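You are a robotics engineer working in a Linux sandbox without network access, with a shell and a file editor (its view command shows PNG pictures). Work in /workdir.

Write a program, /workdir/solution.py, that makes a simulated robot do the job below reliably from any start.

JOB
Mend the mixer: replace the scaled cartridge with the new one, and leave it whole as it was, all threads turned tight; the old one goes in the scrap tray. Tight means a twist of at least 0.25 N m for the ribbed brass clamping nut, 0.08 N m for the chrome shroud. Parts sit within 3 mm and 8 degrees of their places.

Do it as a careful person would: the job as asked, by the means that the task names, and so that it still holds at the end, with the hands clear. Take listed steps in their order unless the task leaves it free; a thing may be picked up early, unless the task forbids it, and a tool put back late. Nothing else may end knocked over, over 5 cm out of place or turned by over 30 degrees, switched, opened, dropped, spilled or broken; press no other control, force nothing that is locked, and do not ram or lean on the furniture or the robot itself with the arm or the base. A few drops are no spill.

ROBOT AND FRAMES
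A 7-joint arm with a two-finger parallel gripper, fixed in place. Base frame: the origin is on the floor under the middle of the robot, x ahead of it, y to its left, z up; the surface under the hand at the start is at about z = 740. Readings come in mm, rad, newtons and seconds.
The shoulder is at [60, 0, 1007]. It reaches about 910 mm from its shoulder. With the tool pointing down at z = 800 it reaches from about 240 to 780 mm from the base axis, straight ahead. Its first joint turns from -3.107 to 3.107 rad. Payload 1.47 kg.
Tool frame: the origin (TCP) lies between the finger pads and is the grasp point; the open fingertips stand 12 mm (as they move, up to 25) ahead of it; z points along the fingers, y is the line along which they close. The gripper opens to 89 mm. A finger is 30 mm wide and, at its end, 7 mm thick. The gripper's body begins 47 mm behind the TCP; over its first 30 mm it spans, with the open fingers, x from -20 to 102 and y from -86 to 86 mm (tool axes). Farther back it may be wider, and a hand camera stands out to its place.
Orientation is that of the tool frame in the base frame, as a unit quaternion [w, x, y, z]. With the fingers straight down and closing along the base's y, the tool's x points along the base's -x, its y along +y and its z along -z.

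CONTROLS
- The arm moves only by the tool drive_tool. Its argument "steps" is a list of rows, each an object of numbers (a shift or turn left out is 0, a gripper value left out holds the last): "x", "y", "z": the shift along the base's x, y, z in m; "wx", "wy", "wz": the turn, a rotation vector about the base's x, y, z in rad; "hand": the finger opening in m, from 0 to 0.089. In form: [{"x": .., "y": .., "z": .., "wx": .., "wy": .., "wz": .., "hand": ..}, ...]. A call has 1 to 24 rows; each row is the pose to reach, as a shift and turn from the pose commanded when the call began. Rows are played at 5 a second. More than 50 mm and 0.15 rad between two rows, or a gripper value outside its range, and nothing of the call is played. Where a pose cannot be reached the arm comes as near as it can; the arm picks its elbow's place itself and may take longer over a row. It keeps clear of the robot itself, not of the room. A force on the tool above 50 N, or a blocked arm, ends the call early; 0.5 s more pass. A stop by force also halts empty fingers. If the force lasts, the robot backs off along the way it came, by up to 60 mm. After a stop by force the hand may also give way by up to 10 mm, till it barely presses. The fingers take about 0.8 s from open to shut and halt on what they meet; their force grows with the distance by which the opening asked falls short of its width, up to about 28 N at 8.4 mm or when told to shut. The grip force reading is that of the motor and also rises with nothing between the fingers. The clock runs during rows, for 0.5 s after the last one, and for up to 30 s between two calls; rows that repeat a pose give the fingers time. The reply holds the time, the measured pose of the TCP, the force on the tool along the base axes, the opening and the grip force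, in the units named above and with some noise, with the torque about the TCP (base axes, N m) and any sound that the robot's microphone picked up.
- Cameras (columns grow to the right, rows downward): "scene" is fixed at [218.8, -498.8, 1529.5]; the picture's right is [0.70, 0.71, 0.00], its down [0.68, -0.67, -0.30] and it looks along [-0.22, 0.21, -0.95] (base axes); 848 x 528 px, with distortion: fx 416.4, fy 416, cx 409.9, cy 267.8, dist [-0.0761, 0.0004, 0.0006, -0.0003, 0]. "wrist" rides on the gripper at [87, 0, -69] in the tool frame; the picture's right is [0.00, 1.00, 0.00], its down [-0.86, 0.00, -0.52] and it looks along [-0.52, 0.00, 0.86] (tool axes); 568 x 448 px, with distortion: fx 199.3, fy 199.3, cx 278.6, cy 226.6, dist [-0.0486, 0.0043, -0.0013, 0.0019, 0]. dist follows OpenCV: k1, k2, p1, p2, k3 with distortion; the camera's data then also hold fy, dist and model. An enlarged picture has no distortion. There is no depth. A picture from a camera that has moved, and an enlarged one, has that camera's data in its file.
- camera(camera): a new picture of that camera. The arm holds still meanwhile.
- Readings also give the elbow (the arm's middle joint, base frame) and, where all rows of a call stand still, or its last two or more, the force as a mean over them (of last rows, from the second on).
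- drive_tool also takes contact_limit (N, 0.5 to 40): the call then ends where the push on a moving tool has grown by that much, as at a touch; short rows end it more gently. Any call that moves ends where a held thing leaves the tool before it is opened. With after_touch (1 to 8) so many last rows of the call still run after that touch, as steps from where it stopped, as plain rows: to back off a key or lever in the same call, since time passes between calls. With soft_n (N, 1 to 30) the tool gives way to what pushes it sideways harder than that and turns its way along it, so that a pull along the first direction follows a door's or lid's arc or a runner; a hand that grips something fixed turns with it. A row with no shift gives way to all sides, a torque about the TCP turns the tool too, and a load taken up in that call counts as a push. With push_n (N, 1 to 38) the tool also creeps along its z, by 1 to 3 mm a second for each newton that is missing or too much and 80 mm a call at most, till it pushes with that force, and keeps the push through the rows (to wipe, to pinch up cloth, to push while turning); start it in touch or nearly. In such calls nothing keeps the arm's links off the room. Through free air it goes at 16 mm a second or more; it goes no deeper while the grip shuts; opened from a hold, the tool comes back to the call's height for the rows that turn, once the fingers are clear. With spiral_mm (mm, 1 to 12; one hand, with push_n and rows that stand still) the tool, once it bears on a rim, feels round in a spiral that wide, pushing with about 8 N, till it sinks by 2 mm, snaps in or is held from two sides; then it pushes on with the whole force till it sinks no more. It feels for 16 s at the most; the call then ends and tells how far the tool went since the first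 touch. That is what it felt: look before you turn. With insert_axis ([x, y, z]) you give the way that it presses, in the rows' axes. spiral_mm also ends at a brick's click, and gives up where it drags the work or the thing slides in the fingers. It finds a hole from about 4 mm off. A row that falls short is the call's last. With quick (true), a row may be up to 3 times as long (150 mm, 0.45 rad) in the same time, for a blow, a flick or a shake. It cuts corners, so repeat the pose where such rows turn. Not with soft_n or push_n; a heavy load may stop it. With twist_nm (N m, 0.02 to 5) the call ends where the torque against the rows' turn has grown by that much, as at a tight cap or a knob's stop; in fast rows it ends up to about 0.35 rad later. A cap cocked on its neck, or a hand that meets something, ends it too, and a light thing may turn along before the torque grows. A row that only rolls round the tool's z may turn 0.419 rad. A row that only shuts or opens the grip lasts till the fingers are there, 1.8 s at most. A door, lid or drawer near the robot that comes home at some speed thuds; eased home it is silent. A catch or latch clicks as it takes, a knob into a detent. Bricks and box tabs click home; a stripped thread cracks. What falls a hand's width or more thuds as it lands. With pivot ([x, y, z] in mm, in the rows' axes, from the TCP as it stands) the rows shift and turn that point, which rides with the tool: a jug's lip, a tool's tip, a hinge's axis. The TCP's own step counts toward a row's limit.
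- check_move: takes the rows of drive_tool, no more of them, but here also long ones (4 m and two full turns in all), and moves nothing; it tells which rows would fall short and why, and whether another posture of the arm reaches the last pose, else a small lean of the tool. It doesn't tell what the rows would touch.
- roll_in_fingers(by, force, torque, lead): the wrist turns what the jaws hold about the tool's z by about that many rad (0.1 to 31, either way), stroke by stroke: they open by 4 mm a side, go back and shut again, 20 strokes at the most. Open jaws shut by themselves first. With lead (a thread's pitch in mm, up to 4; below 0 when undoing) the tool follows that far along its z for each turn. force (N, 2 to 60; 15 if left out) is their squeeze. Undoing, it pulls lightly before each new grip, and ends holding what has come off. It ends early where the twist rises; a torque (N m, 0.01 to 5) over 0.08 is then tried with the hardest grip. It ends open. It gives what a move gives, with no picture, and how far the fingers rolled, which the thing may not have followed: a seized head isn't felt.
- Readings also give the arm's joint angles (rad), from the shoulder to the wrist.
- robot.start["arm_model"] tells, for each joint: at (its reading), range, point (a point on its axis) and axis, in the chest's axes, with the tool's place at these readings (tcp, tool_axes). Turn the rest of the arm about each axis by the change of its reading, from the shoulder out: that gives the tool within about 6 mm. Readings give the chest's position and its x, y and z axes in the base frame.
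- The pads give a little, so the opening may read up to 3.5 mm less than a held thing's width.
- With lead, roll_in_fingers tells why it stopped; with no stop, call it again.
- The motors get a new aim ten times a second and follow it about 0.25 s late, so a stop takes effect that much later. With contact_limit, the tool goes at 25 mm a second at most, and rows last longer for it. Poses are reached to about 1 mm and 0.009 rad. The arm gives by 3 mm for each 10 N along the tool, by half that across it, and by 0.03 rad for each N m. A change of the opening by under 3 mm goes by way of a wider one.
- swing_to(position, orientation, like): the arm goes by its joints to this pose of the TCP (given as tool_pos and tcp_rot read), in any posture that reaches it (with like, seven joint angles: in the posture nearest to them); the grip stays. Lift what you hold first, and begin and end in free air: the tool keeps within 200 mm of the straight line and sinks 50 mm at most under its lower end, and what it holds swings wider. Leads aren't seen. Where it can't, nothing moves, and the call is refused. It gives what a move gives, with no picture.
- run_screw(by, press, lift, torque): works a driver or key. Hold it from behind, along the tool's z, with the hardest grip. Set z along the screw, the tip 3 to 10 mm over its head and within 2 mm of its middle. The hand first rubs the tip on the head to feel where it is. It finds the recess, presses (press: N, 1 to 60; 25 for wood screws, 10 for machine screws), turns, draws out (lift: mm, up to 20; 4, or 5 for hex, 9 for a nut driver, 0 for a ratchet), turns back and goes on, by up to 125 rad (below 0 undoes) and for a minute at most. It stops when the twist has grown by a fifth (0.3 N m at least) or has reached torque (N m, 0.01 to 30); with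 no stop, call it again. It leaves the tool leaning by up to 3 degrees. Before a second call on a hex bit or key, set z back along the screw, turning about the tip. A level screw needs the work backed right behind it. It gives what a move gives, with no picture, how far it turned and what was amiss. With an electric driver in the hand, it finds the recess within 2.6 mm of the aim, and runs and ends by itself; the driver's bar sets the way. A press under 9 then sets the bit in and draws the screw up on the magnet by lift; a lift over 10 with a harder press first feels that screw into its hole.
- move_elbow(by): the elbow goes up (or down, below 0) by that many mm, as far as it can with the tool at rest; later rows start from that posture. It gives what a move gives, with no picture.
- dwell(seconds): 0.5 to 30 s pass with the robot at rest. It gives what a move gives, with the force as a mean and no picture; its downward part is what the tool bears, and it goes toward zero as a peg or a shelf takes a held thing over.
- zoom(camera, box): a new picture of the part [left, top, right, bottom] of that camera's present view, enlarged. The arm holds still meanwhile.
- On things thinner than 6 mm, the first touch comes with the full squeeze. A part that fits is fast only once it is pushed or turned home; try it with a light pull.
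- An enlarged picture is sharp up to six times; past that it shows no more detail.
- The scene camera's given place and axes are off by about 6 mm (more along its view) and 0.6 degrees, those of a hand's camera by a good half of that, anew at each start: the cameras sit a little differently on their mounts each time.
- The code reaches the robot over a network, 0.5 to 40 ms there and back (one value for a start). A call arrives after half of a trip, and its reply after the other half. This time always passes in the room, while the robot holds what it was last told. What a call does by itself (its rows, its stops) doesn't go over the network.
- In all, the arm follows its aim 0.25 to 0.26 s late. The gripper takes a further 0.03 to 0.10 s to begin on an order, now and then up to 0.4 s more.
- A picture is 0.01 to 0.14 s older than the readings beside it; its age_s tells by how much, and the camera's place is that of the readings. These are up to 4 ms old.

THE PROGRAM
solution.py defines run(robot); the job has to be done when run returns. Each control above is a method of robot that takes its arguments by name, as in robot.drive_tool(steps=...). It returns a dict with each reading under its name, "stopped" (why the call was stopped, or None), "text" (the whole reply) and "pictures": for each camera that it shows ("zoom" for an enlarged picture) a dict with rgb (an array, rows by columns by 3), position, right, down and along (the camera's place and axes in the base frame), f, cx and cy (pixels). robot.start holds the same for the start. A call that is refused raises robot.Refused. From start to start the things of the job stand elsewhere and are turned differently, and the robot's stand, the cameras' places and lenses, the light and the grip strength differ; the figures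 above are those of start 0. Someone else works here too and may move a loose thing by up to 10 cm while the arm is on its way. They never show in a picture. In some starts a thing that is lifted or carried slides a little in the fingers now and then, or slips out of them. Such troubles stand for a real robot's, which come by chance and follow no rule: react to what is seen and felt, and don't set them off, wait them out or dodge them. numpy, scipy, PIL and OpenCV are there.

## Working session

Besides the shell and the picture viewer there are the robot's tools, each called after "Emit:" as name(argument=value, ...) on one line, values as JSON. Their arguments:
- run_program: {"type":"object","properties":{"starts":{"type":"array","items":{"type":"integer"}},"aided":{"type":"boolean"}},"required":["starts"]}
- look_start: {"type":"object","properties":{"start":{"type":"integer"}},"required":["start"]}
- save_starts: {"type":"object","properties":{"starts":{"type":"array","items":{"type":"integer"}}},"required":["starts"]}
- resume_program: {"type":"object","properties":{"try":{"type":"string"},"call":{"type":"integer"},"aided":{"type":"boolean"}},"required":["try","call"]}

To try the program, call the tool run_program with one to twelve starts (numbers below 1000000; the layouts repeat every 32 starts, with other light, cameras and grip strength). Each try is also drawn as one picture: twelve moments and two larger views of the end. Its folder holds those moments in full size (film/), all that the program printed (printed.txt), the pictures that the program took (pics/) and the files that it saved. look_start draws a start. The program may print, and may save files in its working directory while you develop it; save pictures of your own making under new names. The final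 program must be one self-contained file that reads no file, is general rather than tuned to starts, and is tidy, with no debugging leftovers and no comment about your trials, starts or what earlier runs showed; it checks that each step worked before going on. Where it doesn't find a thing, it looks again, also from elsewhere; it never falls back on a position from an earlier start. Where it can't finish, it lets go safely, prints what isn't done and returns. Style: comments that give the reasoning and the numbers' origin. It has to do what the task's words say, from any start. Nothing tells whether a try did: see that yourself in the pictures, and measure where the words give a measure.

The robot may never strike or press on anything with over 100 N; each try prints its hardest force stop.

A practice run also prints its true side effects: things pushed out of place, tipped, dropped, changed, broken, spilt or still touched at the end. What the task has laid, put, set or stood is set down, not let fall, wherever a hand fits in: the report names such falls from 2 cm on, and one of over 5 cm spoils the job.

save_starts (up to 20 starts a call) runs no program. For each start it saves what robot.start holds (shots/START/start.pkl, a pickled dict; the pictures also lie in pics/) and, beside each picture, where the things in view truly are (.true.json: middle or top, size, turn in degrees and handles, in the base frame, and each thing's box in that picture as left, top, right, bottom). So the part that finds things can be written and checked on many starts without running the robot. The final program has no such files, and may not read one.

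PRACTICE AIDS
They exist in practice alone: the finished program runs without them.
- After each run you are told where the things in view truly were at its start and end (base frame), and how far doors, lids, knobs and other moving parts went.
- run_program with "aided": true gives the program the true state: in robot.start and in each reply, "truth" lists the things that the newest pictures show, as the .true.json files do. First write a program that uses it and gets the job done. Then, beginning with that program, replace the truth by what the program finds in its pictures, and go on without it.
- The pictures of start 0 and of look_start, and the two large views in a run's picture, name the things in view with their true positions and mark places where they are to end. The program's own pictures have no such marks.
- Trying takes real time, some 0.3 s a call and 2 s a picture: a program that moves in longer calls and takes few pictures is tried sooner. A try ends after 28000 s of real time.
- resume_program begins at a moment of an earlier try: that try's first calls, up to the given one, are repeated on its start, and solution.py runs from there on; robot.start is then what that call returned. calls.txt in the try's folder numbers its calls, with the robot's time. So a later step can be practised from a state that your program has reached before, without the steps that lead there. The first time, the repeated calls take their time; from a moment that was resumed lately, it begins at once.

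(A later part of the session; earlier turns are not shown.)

```bash
cd /workdir && cat src/a_base.py src/b_view.py src/c_shape.py
```

```text
import math

import cv2
import numpy as np
from scipy import ndimage, optimize
from scipy.spatial import cKDTree
from scipy.spatial.transform import Rotation

# Lengths are in mm, angles in rad, places in the base frame.
SHOULDER = np.array([60.0, 0.0])
TABLE = 740.0
UP = np.array([0.0, 0.0, 1.0])
STILL = np.zeros(3)


class Trouble(Exception):
    """A step did not work out."""


class Lost(Trouble):
    """A thing is nowhere to be seen, so there is no use in trying again."""


def wrap(angle, period=2 * math.pi):
    return (angle + period / 2) % period - period / 2


def unit(angle):
    return np.array([math.cos(angle), math.sin(angle)])


def bearing(vector):
    return math.atan2(vector[1], vector[0])


def at(xy, z):
    return np.array([xy[0], xy[1], z], float)


def length(vector):
    return float(np.linalg.norm(vector))


def turned(rotvec):
    return Rotation.from_rotvec(rotvec).as_matrix()


def rotvec_of(matrix):
    return Rotation.from_matrix(matrix).as_rotvec()


class Pose:
    """A frame: its origin and, as columns, its axes."""

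    def __init__(self, origin, axes=np.eye(3)):
        self.origin, self.axes = np.array(origin, float), axes

    @classmethod
    def upright(cls, xy, z, yaw=0.0):
        return cls(at(xy, z), turned(UP * yaw))

    def __matmul__(self, other):
        return Pose(self.place(other.origin), self.axes @ other.axes)

    def inverse(self):
        return Pose(-self.origin @ self.axes, self.axes.T)

    def place(self, points):
        return points @ self.axes.T + self.origin

    def local(self, points):
        return (points - self.origin) @ self.axes

    def moved(self, shift, turn=STILL):
        """Shifted, and turned about its own origin, along the outer axes."""
        return Pose(self.origin + shift, turned(turn) @ self.axes)

    def lifted(self, by):
        return self.moved(UP * by)

    @property
    def xy(self):
        return self.origin[:2]

    @property
    def z(self):
        return self.origin[2]

    @property
    def yaw(self):
        return bearing(self.axes[:, 0])

    @property
    def tilt(self):
        return math.acos(min(1.0, abs(self.axes[2, 2])))


# ---------------------------------------------------------------- pictures

def tips_ahead(opening):
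    """How far the fingertips stand ahead of the TCP (measured by touching the table)."""
    return float(np.interp(opening, [0, 10, 25, 35, 45, 55, 70, 89], [24.4, 25.3, 25.1, 24.8, 23.6, 22.1, 19, 12.6]))


def camera_frame(picture):
    """Axes: to the picture's right, down, and along the view."""
    return Pose(picture["position"], np.array([picture[k] for k in ("right", "down", "along")], float).T)


class Camera:
    """The lens of a picture at a given frame."""

    def __init__(self, picture, frame, mount):
        self.height, self.width = picture["rgb"].shape[:2]
        self.focal = np.array([picture["f"], picture.get("fy", picture["f"])])
        # The centre is given from the first pixel's corner; here pixels count from its middle.
        self.centre = np.array([picture["cx"], picture["cy"]]) - 0.5
        self.dist = np.array(picture.get("dist", np.zeros(5)), float)
        self.given = frame
        self.remount(mount)

    def remount(self, mount):
        """Corrects the given frame by three shifts and a rotation vector, in its own axes."""
        self.frame = self.given @ Pose(mount[:3], turned(mount[3:]))

    def project(self, points):
        """Pixels of points; far outside the picture for what the lens cannot show."""
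        local = self.frame.local(points)
        depth = np.maximum(local[..., 2], 1e-3)
        x, y = local[..., 0] / depth, local[..., 1] / depth
        r2 = x * x + y * y
        k1, k2, p1, p2 = self.dist[:4]
        gain = 1 + k1 * r2 + k2 * r2 * r2
        pixels = np.stack([x * gain + 2 * p1 * x * y + p2 * (r2 + 2 * x * x),
                           y * gain + p1 * (r2 + 2 * y * y) + 2 * p2 * x * y], -1)
        # The distortion polynomial is no use beyond about 62 degrees off the axis.
        return np.where((r2 < 3.5)[..., None], pixels * self.focal + self.centre, -1e4)

    def pixel_size(self, points):
        return self.frame.local(points)[..., 2] / self.focal[0]


class View(Camera):
    """A picture; for the hand camera with the tool's pose and opening when it was taken."""

    def __init__(self, picture, frame, mount=np.zeros(6), tool=None, opening=0.0):
        super().__init__(picture, frame, mount)
        self.tool, self.opening = tool, opening
        # In logarithms a step in colour has the same size in light and in shade.
        self.log = np.log(picture["rgb"].astype(np.float32) + 12)
        self._slopes = {}

    @staticmethod
    def sample(image, pixels):
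        """Interpolated values of a three-channel image of this view."""
        if not pixels.size:
            return np.zeros((*pixels.shape[:-1], 3))
        rows = pixels.reshape(-1, pixels.shape[-2], 2).astype(np.float32)
        values = cv2.remap(image, rows, None, cv2.INTER_LINEAR, borderMode=cv2.BORDER_REPLICATE)
        return values.reshape(*pixels.shape[:-1], 3)

    def slopes(self, blur):
        """Colour gradients along columns and rows, scaled so that an edge reads as its step."""
        if blur not in self._slopes:
            soft = cv2.GaussianBlur(self.log, (0, 0), blur) * np.float32(math.sqrt(2 * math.pi * (blur ** 2 + 1)))
            self._slopes[blur] = np.gradient(soft, axis=1), np.gradient(soft, axis=0)
        return self._slopes[blur]

    def shows(self, points):
        """Which points are in the picture and not behind the gripper."""
        pixels = self.project(points)
        seen = ((pixels >= 2) & (pixels <= [self.width - 3, self.height - 3])).all(-1)
        if self.tool is None:
            return seen
        eye = self.tool.local(self.frame.origin)
        rays = self.tool.local(points) - eye
        # The fingers fill the slab 16 to each side of the closing line and widen towards the palm.
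        # A ray that misses them where it first passes a pad's face within that slab misses them altogether.
        enters, leaves = ((x - eye[0]) / np.minimum(rays[..., 0], -1e-6) for x in (16, -16))
        share = np.clip((self.opening / 2 - 0.5) / np.maximum(np.abs(rays[..., 1]), 1e-6), enters, leaves)
        beside = share * np.abs(rays[..., 1]) - self.opening / 2
        behind = tips_ahead(self.opening) + 1.5 - eye[2] - share * rays[..., 2]
        finger = (share < 1) & (behind > 0) & (beside > -0.6) & (beside < 14 + behind)
        palm = (enters < 1) & (eye[2] + enters * rays[..., 2] < -42)
        return seen & ~finger & ~palm


class Map:
    """A view laid flat on a level plane, with its colours taken relative to the grey table top."""

    def __init__(self, view, middle, half, cell, z, grey=None):
        ticks = np.arange(-half, half + cell / 2, cell)
        self.cell, self.z, self.eye = cell, z, view.frame.origin
        self.xy = np.stack(np.meshgrid(ticks, ticks), -1) + middle
        points = np.dstack([self.xy, np.full(self.xy.shape[:2], z)])
        self.seen = view.shows(points)
        log = view.sample(view.log, view.project(points))
        if grey is None:
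            # The table covers most of every map, so the median is its colour.
            grey = np.median(log[self.seen], axis=0) if self.seen.any() else np.zeros(3)
        self.grey = grey
        self.colour = (log - grey) * self.seen[..., None]
        red, green, blue = np.moveaxis(self.colour, -1, 0)
        self.light = (red + green + blue) / 3
        self.blueness = blue - red
        self.steel = (blue - red > 0.16) & (blue - red < 0.75) & (blue - green > 0.04) & (green - red > 0.04)
        self.blue = (blue - red > 0.8) & (blue - green > 0.3)
        self.red = (red - green > 0.4) & (green - blue < 0.25)
        self.brass = (green - blue > 0.3) & (red - green > 0.0)
        self.white = (self.light > 0.45) & (np.ptp(self.colour, axis=-1) < 0.25)
        self.bare = self.seen & (np.abs(self.light) < 0.45) & (np.ptp(self.colour, axis=-1) < 0.13)

    @property
    def uneven(self):
        """Chrome has the table's own colour, but sharp edges, which the table and soft shadows have not."""
        size = np.ones((3, 3), np.uint8)
        step = (cv2.dilate(self.colour, size) - cv2.erode(self.colour, size)).max(-1)
        return (cv2.erode(self.seen.astype(np.uint8), size) > 0) & (step > 0.3)

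    def behind(self, points):
        """The cells that a convex thing with these corners hides."""
        drop = np.maximum(self.eye[2] - points[:, 2:], 20)
        cast = self.eye[:2] + (points[:, :2] - self.eye[:2]) * (self.eye[2] - self.z) / drop
        outline = cv2.convexHull(np.round((cast - self.xy[0, 0]) / self.cell).astype(np.int32))
        return cv2.fillConvexPoly(np.zeros(self.seen.shape, np.uint8), outline, 1) > 0

    def grown(self, mask, by):
        return ndimage.distance_transform_edt(~mask) * self.cell <= by if mask.any() else mask

    def blobs(self, mask, least):
        """The places of each patch of a mask that covers `least` mm^2 or more, largest first."""
        labels, count = ndimage.label(mask)
        sizes = np.bincount(labels.ravel(), minlength=count + 1)[1:] * self.cell ** 2
        return [self.xy[labels == k + 1] for k in np.argsort(-sizes) if sizes[k] >= least]


def rectangles(flat, inside, outside, half, angles=np.arange(0, math.pi, math.pi / 36), rim_to=math.inf):
    """(score, pose), best first, of rectangles on a map that are filled with `inside` and have no
    `outside` on a rim round them. The rim counts only up to `rim_to` along their y axis."""
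    n = int((length(half) + 25) / flat.cell)
    cells = np.stack(np.meshgrid(*[np.arange(-n, n + 1) * flat.cell] * 2), -1)

    def share(image, zone):
        return cv2.filter2D(image.astype(np.float32), -1, zone / np.float32(zone.sum()), borderType=cv2.BORDER_CONSTANT)

    scores = []
    for angle in angles:
        along, across = cells @ unit(angle), cells @ unit(angle + math.pi / 2)
        beyond = np.maximum(np.abs(along) - half[0], np.abs(across) - half[1])
        scores.append(share(inside, beyond < 0) - share(outside, (beyond > 0) & (beyond < 22) & (across < rim_to)))
    best, which = np.max(scores, axis=0), np.argmax(scores, axis=0)
    peaks = np.argwhere((best == ndimage.maximum_filter(best, n)) & (best > 0.12))
    return sorted(((float(best[i, j]), Pose.upright(flat.xy[i, j], TABLE, angles[which[i, j]])) for i, j in peaks),
                  key=lambda found: -found[0])


def agreed(maps, masks):
    """For each cell, the share of the maps that see it in which it is marked."""
    return sum(mask & flat.seen for flat, mask in zip(maps, masks)) / np.maximum(sum(flat.seen for flat in maps), 1)


# ---------------------------------------------------------------- fitting shapes to edges

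# Edges are rows of a point and its direction, this far apart.
SPACING = 1.5


def circle(radius, z):
    angles = np.linspace(0, 2 * math.pi, int(2 * math.pi * radius / SPACING), endpoint=False)
    c, s = np.cos(angles), np.sin(angles)
    return np.column_stack([radius * c, radius * s, z + 0 * c, -s, c, 0 * c])


def line(a, b):
    count = max(1, int(length(b - a) / SPACING))
    along = (np.arange(count)[:, None] + 0.5) / count
    return np.hstack([a + along * (b - a), np.tile((b - a) / length(b - a), (count, 1))])


class Shape:
    """A body of revolution, given by the (radius, height) corners of its cross-section, with
    boxes (two opposite corners each) and open chains of straight edges. Its origin is its foot."""

    GRAIN = 0.25

    def __init__(self, section, boxes=(), chains=()):
        self.section = np.array(section, float)
        self.boxes = np.array(boxes, float).reshape(-1, 2, 3)
        self.radius, self.height = self.section.max(0)
        pieces = [circle(r, z) for r, z in self.section if r > 0]
        for box in self.boxes:
            corners = box[np.indices((2, 2, 2)).reshape(3, -1).T, np.arange(3)]
            pieces += [line(a, b) for a in corners for b in corners if np.sum(b > a) == 1 and np.all(b >= a)]
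        for chain in chains:
            pieces += [line(a, b) for a, b in zip(np.array(chain, float), np.array(chain[1:], float))]
        self.fixed = np.vstack(pieces)
        self.middle = UP * self.fixed[:, 2].max() / 2
        self.size = np.linalg.norm(self.fixed[:, :3] - self.middle, axis=1).max()
        # A loose cloud over its surface serves to keep other things off it.
        walls = [circle(*(a + share * (b - a))) for a, b in zip(self.section, self.section[1:])
                 if b[1] - a[1] > 12 for share in np.arange(10, b[1] - a[1], 10) / (b[1] - a[1])]
        self.cloud = np.vstack([self.fixed[::4]] + [wall[::6] for wall in walls])[:, :3]
        # The solid is shaved by a grain so that it does not hide its own edges.
        solid = np.zeros((int(self.height / self.GRAIN) + 8, int(self.radius / self.GRAIN) + 8), np.uint8)
        cv2.fillPoly(solid, [np.round(self.section / self.GRAIN + [0, 3]).astype(np.int32)], 1)
        self.solid = cv2.erode(solid, np.ones((3, 3), np.uint8))

    def holds(self, points):
        row = np.clip(np.round(points[..., 2] / self.GRAIN + 3), 0, self.solid.shape[0] - 1).astype(int)
        column = np.minimum(np.hypot(points[..., 0], points[..., 1]) / self.GRAIN, self.solid.shape[1] - 1).astype(int)
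        inside = self.solid[row, column] > 0
        for low, high in self.boxes:
            inside |= ((points > low + 0.4) & (points < high - 0.4)).all(-1)
        return inside

    def edges(self, view, pose, others=()):
        """Points and directions, in the shape's frame, of the edges that a view shows of it.
        `others` are (shape, pose) of things that may stand in front."""
        eye = pose.local(view.frame.origin)
        pieces = [self.fixed]
        for (r, z), (next_r, next_z) in zip(self.section, self.section[1:]):
            # Rising stretches of the section are outer walls: their outline depends on the viewpoint.
            if next_z - z > 3 and 0 < r < length(eye[:2]):
                for side in (1, -1):
                    out = unit(bearing(eye) + side * math.acos(r / length(eye[:2])))
                    pieces.append(line(at(r * out, z), at(next_r * out, next_z)))
        points, directions = np.hsplit(np.vstack(pieces), 2)
        rays = (eye - points) / np.linalg.norm(eye - points, axis=1, keepdims=True)
        way = points + np.concatenate([np.arange(1, 10, 0.7), np.arange(10, 80, 1.4)])[:, None, None] * rays
        hidden = self.holds(way)
        for shape, place in others:
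            hidden |= shape.holds(place.local(pose.place(way)))
        seen = ~hidden.any(0) & view.shows(pose.place(points))
        return points[seen], directions[seen]


def normals_of(view, pose, points, directions):
    along = view.project(pose.place(points + 0.1 * directions)) - view.project(pose.place(points))
    return along[:, ::-1] * [1, -1] / np.maximum(np.linalg.norm(along, axis=1, keepdims=True), 1e-9)


def edge_strength(view, pixels, normals, blur):
    """The step in colour across each normal, less the one along it, which is texture or grain."""
    du, dv = (view.sample(slope, pixels) for slope in view.slopes(blur))
    nu, nv = normals[..., :1], normals[..., 1:]
    return np.maximum(np.linalg.norm(du * nu + dv * nv, axis=-1) - np.linalg.norm(dv * nu - du * nv, axis=-1), 0)


def saturated(strength):
    """The table's own mottling stays under 0.05; from about 0.3 on an edge is beyond doubt."""
    return strength ** 2 / (strength ** 2 + 0.12 ** 2)


def blur_for(view, pose, reach):
    """Pixels of blur that spread an edge over `reach` mm, in steps of half an octave."""
    pixels = max(1.0, reach / max(view.pixel_size(pose.origin), 1e-3))
    return 2 ** (round(2 * math.log2(min(pixels, 16))) / 2)


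def support(shape, views, pose, shifts=STILL[None], reach=0.2, others=(), most=400):
    """For each shift of the pose, the share of the shape's edges that the views confirm."""
    total, count = np.zeros(len(shifts)), 0
    for view in views:
        points, directions = shape.edges(view, pose, others)
        thin = slice(None, None, len(points) // most + 1)
        normals = normals_of(view, pose, points[thin], directions[thin])
        pixels = view.project(pose.place(points[thin]) + shifts[:, None])
        total += saturated(edge_strength(view, pixels, normals, blur_for(view, pose, reach))).sum(1)
        count += len(normals)
    return total / max(count, 30)


def grid(reach, step):
    """Shifts that fill a box of these half sizes."""
    ticks = [np.arange(-(r // step), r // step + 1) * step for r in reach]
    return np.stack(np.meshgrid(*ticks), -1).reshape(-1, 3).astype(float)


def search(shape, views, poses, shifts, step, others=()):
    """The best supported of the poses under all the shifts."""
    scores = np.array([support(shape, views, pose, shifts, step / 2, others, most=160) for pose in poses])
    which, shift = np.unravel_index(np.argmax(scores), scores.shape)
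    return poses[which].moved(shifts[shift])


def match_edges(view, pose, points, directions, reach):
    """A sighting: for each edge point the strongest edge in the picture within `reach` mm across it."""
    normals = normals_of(view, pose, points, directions)
    pixels = view.project(pose.place(points))
    ticks = np.linspace(-1, 1, 21)
    span = max(reach / view.pixel_size(pose.origin), 2.0)
    strength = edge_strength(view, pixels + span * ticks[:, None, None] * normals, normals,
                             blur_for(view, pose, reach / 5))
    peak = (strength[1:-1] >= strength[:-2]) & (strength[1:-1] > strength[2:])
    best = 1 + np.argmax(peak * strength[1:-1] * np.exp(-2 * ticks[1:-1, None] ** 2), axis=0)
    before, top, after = (strength[best + k, np.arange(len(points))] for k in (-1, 0, 1))
    offset = span * (ticks[best] + 0.05 * np.clip((after - before) / np.maximum(2 * top - before - after, 1e-6), -1, 1))
    return view, points, pixels + offset[:, None] * normals, normals, np.sqrt(saturated(top)) * peak.any(0)


def misses(sightings, pose):
    """How far, in mm, each sighted point lies off its edge, times its weight."""
    return np.concatenate([((view.project(pose.place(points)) - pixels) * normals).sum(1)
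                           * view.pixel_size(pose.place(points)) * weights
                           for view, points, pixels, normals, weights in sightings])


def softened(off, most):
    """Misses that level off at `most`, so that a wrong edge pulls but little."""
    return off / np.sqrt(1 + (off / most) ** 2)


def refine(shape, views, guess, slack, axes=np.eye(3), others=()):
    """Pulls a pose onto the edges. `slack` says how far it may well lie from the guess
    along and about `axes`; a freedom without slack is held."""
    freedoms = np.diag(np.array(slack, float))[np.array(slack) > 0]

    def posed(values):
        change = values @ freedoms
        return guess.moved(axes @ change[:3], axes @ change[3:])

    scaled = np.zeros(len(freedoms))
    for reach in (2.0, 1.2, 0.7, 0.5):
        pose = posed(scaled)
        sightings = [match_edges(view, pose, *shape.edges(view, pose, others), reach) for view in views]

        def residuals(values):
            # Neighbouring points err alike, so each counts as if it were good to 0.5 mm only.
            return np.concatenate([softened(misses(sightings, posed(values)), reach / 4) / 0.5, values])

        scaled = optimize.least_squares(residuals, scaled, method="lm", max_nfev=12 * len(scaled) + 12).x
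    return posed(scaled)


def best_fit(shape, views, guesses, reach, slack, axes=np.eye(3), others=()):
    """(support, pose) of the best of the guesses, each shifted by up to `reach` along `axes`."""
    step = max(1.0, max(reach) / 8)
    pose = search(shape, views, guesses, grid(reach, step) @ axes.T, step, others)
    if step > 1.5:
        pose = search(shape, views, [pose], grid(np.minimum(reach, step), 1) @ axes.T, 1, others)
    pose = refine(shape, views, pose, slack, axes, others)
    return support(shape, views, pose, others=others)[0], pose


def plainer(plain, free):
    """Of two fits the one with fewer freedoms, unless the other is far better, or better and clearly elsewhere:
    more freedoms always gain up to a tenth of support, and bring a millimetre of noise."""
    change = plain[1].inverse() @ free[1]
    elsewhere = length(change.origin) > 3.5 or change.tilt > 0.07
    return free if free[0] > plain[0] + (0.04 if elsewhere else 0.16) else plain
```

```bash
cd /workdir && cat src/c_shape_plate.py src/d_arm.py src/e_parts.py
```

```text
# ---------------------------------------------------------------- the mixer's plate and the camera's mount

# The mixer's steel-blue plate is 150 x 90, centred on the axis, with a rivet of 8.5 near each corner.
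PLATE = np.array([75.0, 45.0])
RIVETS = np.array([[63.0, 33.0], [63.0, -33.0], [-63.0, 33.0], [-63.0, -33.0]])
RIVET_Z = 746.5
# The outline of a wide open fingertip in the tool frame, measured from the hand camera's pictures:
# end and back of the finger, front and far edge of its pad.
FINGERTIP = [[(15, 47.5, 10.6), (15, 51.5, 10.6)], [(15, 52.1, 9), (15, 52.1, -4)],
             [(9, 44.4, 9.9), (-9, 44.4, 9.9)], [(-13.7, 44.4, 3), (-13.7, 44.4, -12)]]


def plates(flat):
    """Poses, best first, of steel-blue rectangles within reach that have bare table round them."""
    # The mixer hides a part of the plate and of the table, so what is neither counts for little.
    other = 1.5 * flat.steel + 0.6 * (flat.seen & ~flat.bare & ~flat.steel)
    return [pose for _, pose in rectangles(flat, flat.steel, other, PLATE) if 300 < length(pose.xy - SHOULDER) < 800]


def rivet_places(pose):
    """The rivets of a plate at pose (x, y, direction)."""
    xy = pose[:2] + RIVETS @ np.array([unit(pose[2]), unit(pose[2] + math.pi / 2)])
    return np.column_stack([xy, np.full(4, RIVET_Z)])


def find_rivet(view, guess, within):
    """The pixel of the grey disc on steel blue near a guessed place, or None."""
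    flat = Map(view, guess[:2], within + 9, 0.25, RIVET_Z, grey=np.zeros(3))
    radius = np.hypot(*np.meshgrid(*[np.arange(-32, 33) * flat.cell] * 2))
    disc, rim = np.clip(4.5 - radius, 0, 0.5), np.clip(1.9 - np.abs(radius - 6.1), 0, 0.5)
    disc, rim = (disc / disc.sum()).astype(np.float32), (rim / rim.sum()).astype(np.float32)
    blueness = flat.blueness.astype(np.float32)
    around = cv2.filter2D(blueness, -1, rim)
    spread = np.sqrt(np.maximum(cv2.filter2D(blueness ** 2, -1, rim) - around ** 2, 0))
    contrast = around - cv2.filter2D(blueness, -1, disc)
    # An uneven surround means the plate's edge or the chrome body, not a rivet.
    score = contrast - 2 * spread
    whole = cv2.filter2D(flat.seen.astype(np.float32), -1, rim) > 0.99
    score[~whole | (np.linalg.norm(flat.xy - guess[:2], axis=-1) > within)] = -1
    i, j = np.unravel_index(np.argmax(score), score.shape)
    if score[i, j] < 0.1:
        return None
    near = np.s_[i - 4:i + 5, j - 4:j + 5]
    weight = np.maximum(contrast[near] - 0.9 * contrast[near].max(), 0)
    return view.project(at(np.tensordot(weight, flat.xy[near], 2) / weight.sum(), RIVET_Z))


def sight_fingertips(view, reach):
    edges = np.vstack([line(*(np.array(ends) * [1, side, 1])) for ends in FINGERTIP for side in (1, -1)])
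    return match_edges(view, view.tool, *np.hsplit(edges, 2), reach)


def fit_plate(rivets, tips, pose):
    """The plate's pose and the hand camera's mount error from rivets, as (view, number, pixel), and sightings
    of the fingertips. Seen from several sides, an error of the mount turns with the hand while the plate stays.
    Only the fingertips, being much nearer, tell a shifted camera from a turned one."""
    def rivet_misses(p):
        places = rivet_places(p[:3])
        for view, *_ in rivets + tips:
            view.remount(p[3:])
        return np.array([(view.project(places[k]) - pixel) * view.pixel_size(places[k]) for view, k, pixel in rivets])

    def residuals(p):
        # Rivets are good to 0.2 mm; the mount is off by about 3 mm and 0.006 rad.
        far = rivet_misses(p).ravel() / 0.2
        near = [softened(misses([sighting], sighting[0].tool), 0.4) for sighting in tips]
        return np.concatenate([far, *near, p[3:6] / 3, p[6:] / 0.006])

    fit = optimize.least_squares(residuals, np.concatenate([pose, np.zeros(6)]), loss="soft_l1", f_scale=2,
                                 x_scale=[1, 1, 0.01, 1, 1, 1, 0.005, 0.005, 0.005])
    return fit.x[:3], fit.x[3:], np.linalg.norm(rivet_misses(fit.x), axis=1)


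# ---------------------------------------------------------------- the arm

def hand_at(xy, z, heading, pitch=0.0):
    """The tool with its fingers down and its camera side towards `heading`, then tipped
    about the closing line so that the camera side rises by `pitch`."""
    return Pose(at(xy, z), turned(UP * heading) @ np.diag([1.0, -1.0, -1.0]) @ turned([0, pitch, 0]))


def outward(xy):
    return bearing(xy - SHOULDER)


def roll_of(tool):
    """The angle of the last joint, which ends at 3.05 to either side."""
    return wrap(outward(tool.xy) - tool.yaw)


def wrist_of(tool):
    """By the arm's model the wrist lies 247 behind the TCP and 76 off the tool's axis, towards the robot."""
    out, ahead = at(unit(outward(tool.xy)), 0), tool.axes[:, 2]
    aside = out - (out @ ahead) * ahead
    return tool.origin - 247 * ahead - 76 * aside / length(aside)


def stretch(tool):
    """Above 0 the pose is too far: the straight arm holds the wrist 644 from the shoulder, and 7 are kept in hand."""
    return length(wrist_of(tool) - at(SHOULDER, 1007)) - 637


def reachable(tool):
    """The arm also keeps a low wrist off its own stand, a plate of 300 x 350 about [10, 45]."""
    wrist = wrist_of(tool)
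    off_stand = wrist[2] > 890 or length(np.maximum(np.abs(wrist[:2] - [10, 45]) - [150, 175], 0)) > 100
    return off_stand and stretch(tool) <= 0 and length(tool.xy - SHOULDER) > 240 and abs(roll_of(tool)) < 2.85


def within_reach(tool):
    """The pose, drawn in or pushed out as far as the arm needs it."""
    out = at(unit(outward(tool.xy)), 0)
    tool = tool.moved(out * max(0.0, 270 - length(tool.xy - SHOULDER)))
    while stretch(tool) > 0 and length(tool.xy - SHOULDER) > 300:
        tool = tool.moved(-out * max(stretch(tool), 1.0))
    return tool


def way(start, goal, roll, step=45):
    """Poses a row apart from start to goal, on an arc round the shoulder that keeps away from the robot."""
    radii = length(start.xy - SHOULDER), length(goal.xy - SHOULDER)
    swing = wrap(outward(goal.xy) - outward(start.xy))
    turn = wrap(goal.yaw - start.yaw)
    # The last joint ends short of half a turn to either side: go the long way round if need be.
    if abs(roll + swing - turn) > math.pi and abs(turn) > 0.1:
        turn -= math.copysign(2 * math.pi, turn)
    tip = rotvec_of(turned(-UP * turn) @ goal.axes @ start.axes.T)
    if abs(turn) + length(tip) < 0.005:
        # Any turn lands anew with an error of this size, a mere shift does better.
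        turn, tip = 0.0, STILL

    def pose(t):
        xy = SHOULDER + np.interp(t, [0, 1], radii) * unit(outward(start.xy) + t * swing)
        return Pose(at(xy, start.z + t * (goal.z - start.z)), turned(UP * turn * t) @ turned(tip * t) @ start.axes)

    distance = math.hypot(radii[1] - radii[0], swing * max(radii), goal.z - start.z)
    # Eased at both ends, the middle rows are a quarter longer than the mean; a row may turn 0.15.
    count = max(1, math.ceil(1.25 * max(distance / step, (abs(turn) + length(tip)) / 0.14)))
    times = np.arange(count + 1) / count
    return [pose(t) for t in times - np.sin(2 * math.pi * times) / (8 * math.pi)]


class Arm:
    """The robot's calls in mm and poses, with the newest readings."""

    # The arm creeps on after a move; after two more rows its readings and pictures agree.
    LINGER = 2

    def __init__(self, robot):
        self.robot = robot
        self.mount = np.zeros(6)
        self.read(robot.start)
        self.lens = robot.start["pictures"]["wrist"]
        self.eye = self.tool.inverse() @ camera_frame(self.lens)

    def read(self, reply):
        w, x, y, z = reply["tcp_rot"]
        self.tool = Pose(reply["tool_pos"], Rotation.from_quat([x, y, z, w]).as_matrix())
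        self.force = np.array(reply.get("mean force", reply["ft_force"]), float)
        self.twist = reply["ft_torque"][2]
        self.opening = reply["opening"]
        self.roll = reply["joint angles"][6]
        self.stopped = reply["stopped"] or ""

    def play(self, rows, opening=None, **options):
        """Rows of (shift, turn), both counted from where the call begins."""
        steps = [dict(zip(("x", "y", "z", "wx", "wy", "wz"), map(float, (*(shift / 1000), *turn))))
                 for shift, turn in rows]
        if opening is not None:
            for step in steps:
                step["hand"] = float(np.clip(opening, 0, 89)) / 1000
        try:
            self.read(self.robot.drive_tool(steps=steps, **options))
        except self.robot.Refused as refusal:
            raise Trouble(f"a move was refused: {refusal}")
        if "held thing" in self.stopped:
            raise Trouble("the part slipped out of the fingers")

    def rest(self, rows=2, opening=None, **options):
        """Rows that stand still: they give the fingers time and the force as a mean."""
        self.play([(STILL, STILL)] * rows, opening, **options)

    def shift(self, by, step=40, **options):
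        count = max(1, math.ceil(length(by) / step))
        self.play([(by * min(k / count, 1), STILL) for k in range(1, count + 1 + self.LINGER)], **options)

    def feel(self, by, newtons, step=5):
        """Goes at 25 mm/s or less; true if it touched something on the way."""
        calls = math.ceil(length(by) / (22 * step))
        for _ in range(calls):
            self.shift(by / calls, step, contact_limit=newtons)
            if self.stopped:
                return True
        return False

    def move(self, goal, opening=None, step=45):
        path = way(self.tool, goal, self.roll, step)
        path += path[-1:] * self.LINGER
        for k in range(0, len(path) - 1, 24):
            base = path[k]
            self.play([(p.origin - base.origin, rotvec_of(p.axes @ base.axes.T)) for p in path[k + 1:k + 25]], opening)
            if self.stopped:
                raise Trouble(f"the arm was stopped: {self.stopped}")

    def settle(self, goal, within=0.8):
        """To a near pose. A move lands within about 0.7 mm and 0.009 rad; a few corrections halve that."""
        for _ in range(2):
            if length(rotvec_of(goal.axes @ self.tool.axes.T)) > 0.02 * within:
                self.move(goal)
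        for _ in range(3):
            if length(goal.origin - self.tool.origin) > within:
                self.shift(goal.origin - self.tool.origin)
        if length(goal.origin - self.tool.origin) > 3:
            raise Trouble("the arm does not reach the place")

    def view(self, picture):
        # The frame given with a picture has an error that does not turn with the hand; the tool's has none.
        return View(picture, self.tool @ self.eye, self.mount, self.tool, self.opening)

    def look(self):
        return self.view(self.robot.camera(camera="wrist")["pictures"]["wrist"])

    def zoom(self, points):
        """An enlarged picture that holds the points; six times is the most that is sharp."""
        camera = Camera(self.lens, self.tool @ self.eye, self.mount)
        size = np.array([camera.width, camera.height])
        pixels = camera.project(points)
        pixels = np.clip(pixels[pixels[:, 0] > -1e3], 0, size)
        if not len(pixels):
            return self.look()
        half = size / 2 * np.clip(np.max(np.ptp(pixels, axis=0) / size), 1 / 6, 0.99)
        middle = np.clip((pixels.min(0) + pixels.max(0)) / 2, half, size - half)
        box = [int(v) for v in (*(middle - half), *(middle + half))]
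        return self.view(self.robot.zoom(camera="wrist", box=box)["pictures"]["zoom"])


# ---------------------------------------------------------------- the things on the table

def mirrored(half):
    return half + [(x, -y, z) for x, y, z in half[::-1]]


# The shapes are measured from enlarged pictures of the parts. The mixer's frame has its origin on
# the table under the axis and x along the spout; lever and cartridge have x along handle and lug.
BODY = Shape([(0, 0), (27, 0), (27, 80), (0, 80)],
             chains=[mirrored([(28, 14, 69), (131, 16.2, 70.5), (137, 13.8, 70.5), (139.5, 8.2, 70.5)]),
                     mirrored([(-75, 0.1, 5), (-75, 45, 5), (75, 45, 5)])])
NECK = Shape([(18.3, 0), (19.75, 0), (19.75, 21.2), (18.3, 21.2)],
             chains=[[(19.2, y, 11), (19.2, y, 21.2), (17.7, y, 21.2), (17.7, y, 11)] for y in (-4.2, 4.2)])
CARTRIDGE = Shape([(0, 0), (17.5, 0), (17.5, 33.7), (11.9, 33.7), (11.8, 53.6), (0, 54)],
                  boxes=[[(-4.5, -4.5, 54), (4.5, 4.5, 70.5)], [(17, -3.75, 11), (20.4, 3.75, 22)]])
WASHER = Shape([(12.65, 0.3), (17, 0), (17.25, 5.4), (12.55, 5)])
NUT = Shape([(21, 0), (23.6, 0), (23.35, 32.8), (12.75, 33.1), (12.85, 29.3), (21, 29)])
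RING = Shape([(12.6, 0.3), (17, 0), (16.95, 7), (12.7, 6.8)])
SHROUD = Shape([(24, 0), (26.2, 0), (25.75, 50.3), (21.1, 54.1), (12.9, 54.2), (12.9, 51.5), (24, 49)])
LEVER = Shape([(0, 0), (21.8, 0), (20.4, 24.9), (0, 25)],
              chains=[mirrored([(18, 12.2, 24.7), (72.8, 9, 28.6), (77, 7.2, 29.1), (78.8, 3, 29.3)])])

STEM_TOP = 891.0
TRAY = np.array([65.0, 50.0])
TRAY_FLOOR, TRAY_RIM = 744.0, 775.0
TRAY_WALL = np.array([p + UP * 25 for p in grid([*TRAY, 10], 5) if np.any(np.abs(p[:2]) == TRAY)])
# The leaflet's stand covers 420 x 193 and rises to 265 at 60 degrees from its front edge, at -y.
BOARD = np.array([210.0, 96.5])
WEDGE = np.array([(x, y, z) for x in (-210, 210) for y, z in ((-96.5, 0), (96.5, 0), (56.5, 265))])


class Part:
    """A loose part. Its foot is at `seat` when it is in place and at `entry` just above its first
    close fit. Standing, it is held `width` wide with the fingertips `bite` above its foot; lying,
    with the fingers' middle at `waist`. `key` is the direction of its x axis from the spout's,
    where that matters, and `twist` what its thread is to be tightened to."""

    def __init__(self, name, shape, seat, entry, width, bite, waist=None, key=None, twist=0.0, colour=None):
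        self.name, self.shape, self.seat, self.entry = name, shape, seat, entry
        self.width, self.bite, self.waist = width, bite, waist
        self.key, self.twist, self.colour = key, twist, colour
        self.pose = None
        self.tightened = False

    @property
    def middle(self):
        return self.pose.place(self.shape.middle)

    @property
    def upright(self):
        return self.pose.axes[2, 2] > 0.7

    @property
    def lying(self):
        return abs(self.pose.axes[2, 2]) <= 0.7

    def rests(self, xy):
        """For each way it can come to rest on the table with its middle over xy, poses all round."""
        # (attitude, number of directions to try)
        ways = [(STILL, 1 if self.key is None else 60)]
        if self.shape is LEVER:
            # On its edge, the lever rolls by 9 degrees till the handle's tip lies on the table.
            on_edge = [rotvec_of(turned([0, 0.16, 0]) @ turned([side * math.pi / 2, 0, 0])) for side in (1, -1)]
            ways += [(attitude, 60) for attitude in ([math.pi, 0, 0], *on_edge)]
        elif self.waist is not None:
            ways.append(([0, -math.pi / 2, 0], 36))
            if self.shape is not CARTRIDGE:
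                ways.append(([math.pi, 0, 0], 1))
        yaw = self.pose.yaw if self.pose else 0.0
        for attitude, count in ways:
            tipped = Pose(STILL, turned(attitude))
            tipped = tipped.moved(-at(tipped.place(self.shape.middle), tipped.place(self.shape.cloud)[:, 2].min()))
            yield [Pose.upright(xy, TABLE, yaw + 2 * math.pi * k / count) @ tipped for k in range(count)]


def hand_boxes(opening):
    """(low corner, high corner) in the tool frame: the fingers' tips and roots, the body, the arm behind it."""
    tip, inner = tips_ahead(opening), opening / 2
    boxes = [[(-20, -86, -77), (102, 86, -47)], [(-50, -60, -250), (102, 60, -77)]]
    for front, thick in ((tip, 9), (tip - 15, 16), (tip - 32, 40)):
        boxes += [[(-15, inner, -47), (15, inner + thick, front)], [(-15, -inner - thick, -47), (15, -inner, front)]]
    return np.array(boxes, float)


class Bench:
    """What is known of the things on the table, and of the one in the hand."""

    def __init__(self):
        self.lever = Part("lever", LEVER, 875, 895, 43.4, 2, waist=2, key=0.0)
        # The job asks for 0.08 and 0.25 N m. The shroud meets a hard stop at 0.16, so 0.2 means
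        # that it is home; the nut gains 0.035 a degree, and the pads slip on it from about 0.5.
        self.shroud = Part("shroud", SHROUD, 820.5, 866, 53.5, 18, waist=31, twist=0.2)
        self.nut = Part("clamping nut", NUT, 830, 848, 46.8, 8, waist=21, twist=0.36, colour="brass")
        self.ring = Part("stop ring", RING, 863, 877, 33.2, 0.7, colour="red")
        self.washer = Part("slip washer", WASHER, 854, 877, 33.6, 0.7, colour="white")
        self.old = Part("scaled cartridge", CARTRIDGE, 820, 845, 24, 35.5, waist=40, key=math.pi / 2)
        self.new = Part("new cartridge", CARTRIDGE, 820, 845, 24, 35.5, waist=40, key=math.pi / 2, colour="blue")
        self.cover = [self.lever, self.shroud, self.ring, self.nut, self.washer]
        self.parts = self.cover + [self.old, self.new]
        self.mixer = self.tray = self.board = None
        # The part in the hand, its pose in the tool frame, and the opening that holds it.
        self.held, self.grip, self.held_width = None, None, 0.0

    def seat(self, part):
        return Pose.upright(self.mixer.xy, part.seat, self.mixer.yaw + (part.key or 0.0))

    @property
    def table(self):
        """The mixer's frame, or that turned by half, so that y points away from the robot.
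        In it the table reaches about 700 to either side, and from 340 to 380 to the front."""
        return self.mixer @ Pose.upright([0, 0], 0, math.pi * (self.mixer.local(at(SHOULDER, 0))[1] > 0))

    def on_table(self, xy):
        x, y, _ = self.table.local(at(xy, 0))
        return abs(x) < 660 and y > -340

    def on_mixer(self, part):
        return part.pose is not None and length(part.middle[:2] - self.mixer.xy) < 15 and part.middle[2] > 815

    def in_tray(self, part):
        return bool(np.all(np.abs(self.tray.local(part.middle)[:2]) < TRAY - 12)) and part.middle[2] < TRAY_RIM + 15

    def things(self, but=None, near=None):
        """(shape, pose) of the mixer and of the parts that are neither `but` nor in the hand."""
        if self.mixer is None:
            return []
        parts = [p for p in self.parts if p.pose is not None and p is not but and p is not self.held]
        things = [(BODY, self.mixer), (NECK, self.seat(self.new))] + [(p.shape, p.pose) for p in parts]
        return [thing for thing in things if near is None or length(thing[1].xy - near) < 130]

    def has_room(self, part, pose):
        """False where the part would have the mixer or the tray's wall right inside it."""
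        walls = [self.mixer.place(BODY.cloud)] + ([self.tray.place(TRAY_WALL)] if self.tray else [])
        points, shape = pose.local(np.vstack(walls)), part.shape
        return np.sum((np.hypot(points[:, 0], points[:, 1]) < shape.radius - 7)
                      & (points[:, 2] > 3) & (points[:, 2] < shape.height - 3)) < 3

    def obstacles(self, but=None):
        """Points all over the things on the table."""
        clouds = [np.zeros((1, 3))] + [pose.place(shape.cloud) for shape, pose in self.things(but)]
        if self.tray is not None:
            clouds.append(self.tray.place(TRAY_WALL))
        if self.board is not None:
            # It is found to about 10 mm, so it is taken 15 larger all round.
            block = grid([*(BOARD + 15), 135], 15) + UP * 135
            slope = (block[:, 1] + BOARD[1] + 15) * math.tan(math.pi / 3) - block[:, 2]
            shell = (slope >= 0) & ((slope < 30) | (np.abs(block[:, 0]) > BOARD[0]))
            clouds.append(self.board.place(block[shell]))
        return np.vstack(clouds)

    def lowest(self, tool, opening):
        """The height of the lowest corner of the fingers or of what they hold."""
        tips = grid([1, 1, 0], 1) * [15, opening / 2 + 7, 0] + UP * tips_ahead(opening)
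        points = tips if self.held is None else np.vstack([tips, self.grip.place(self.held.shape.cloud)])
        return tool.place(points)[:, 2].min()


def hand_gap(tool, opening, obstacles):
    """The least distance from hand and wrist to the obstacles; 100 stands for any more than that."""
    near = tool.local(obstacles[np.linalg.norm(obstacles - tool.origin, axis=1) < 420])
    boxes = hand_boxes(opening)
    outside = np.maximum(np.maximum(boxes[:, 0] - near[:, None], near[:, None] - boxes[:, 1]), 0)
    wrist = np.linalg.norm(near - tool.local(wrist_of(tool)), axis=1) - 60
    return min(np.linalg.norm(outside, axis=-1).min(initial=100), wrist.min(initial=100))
```

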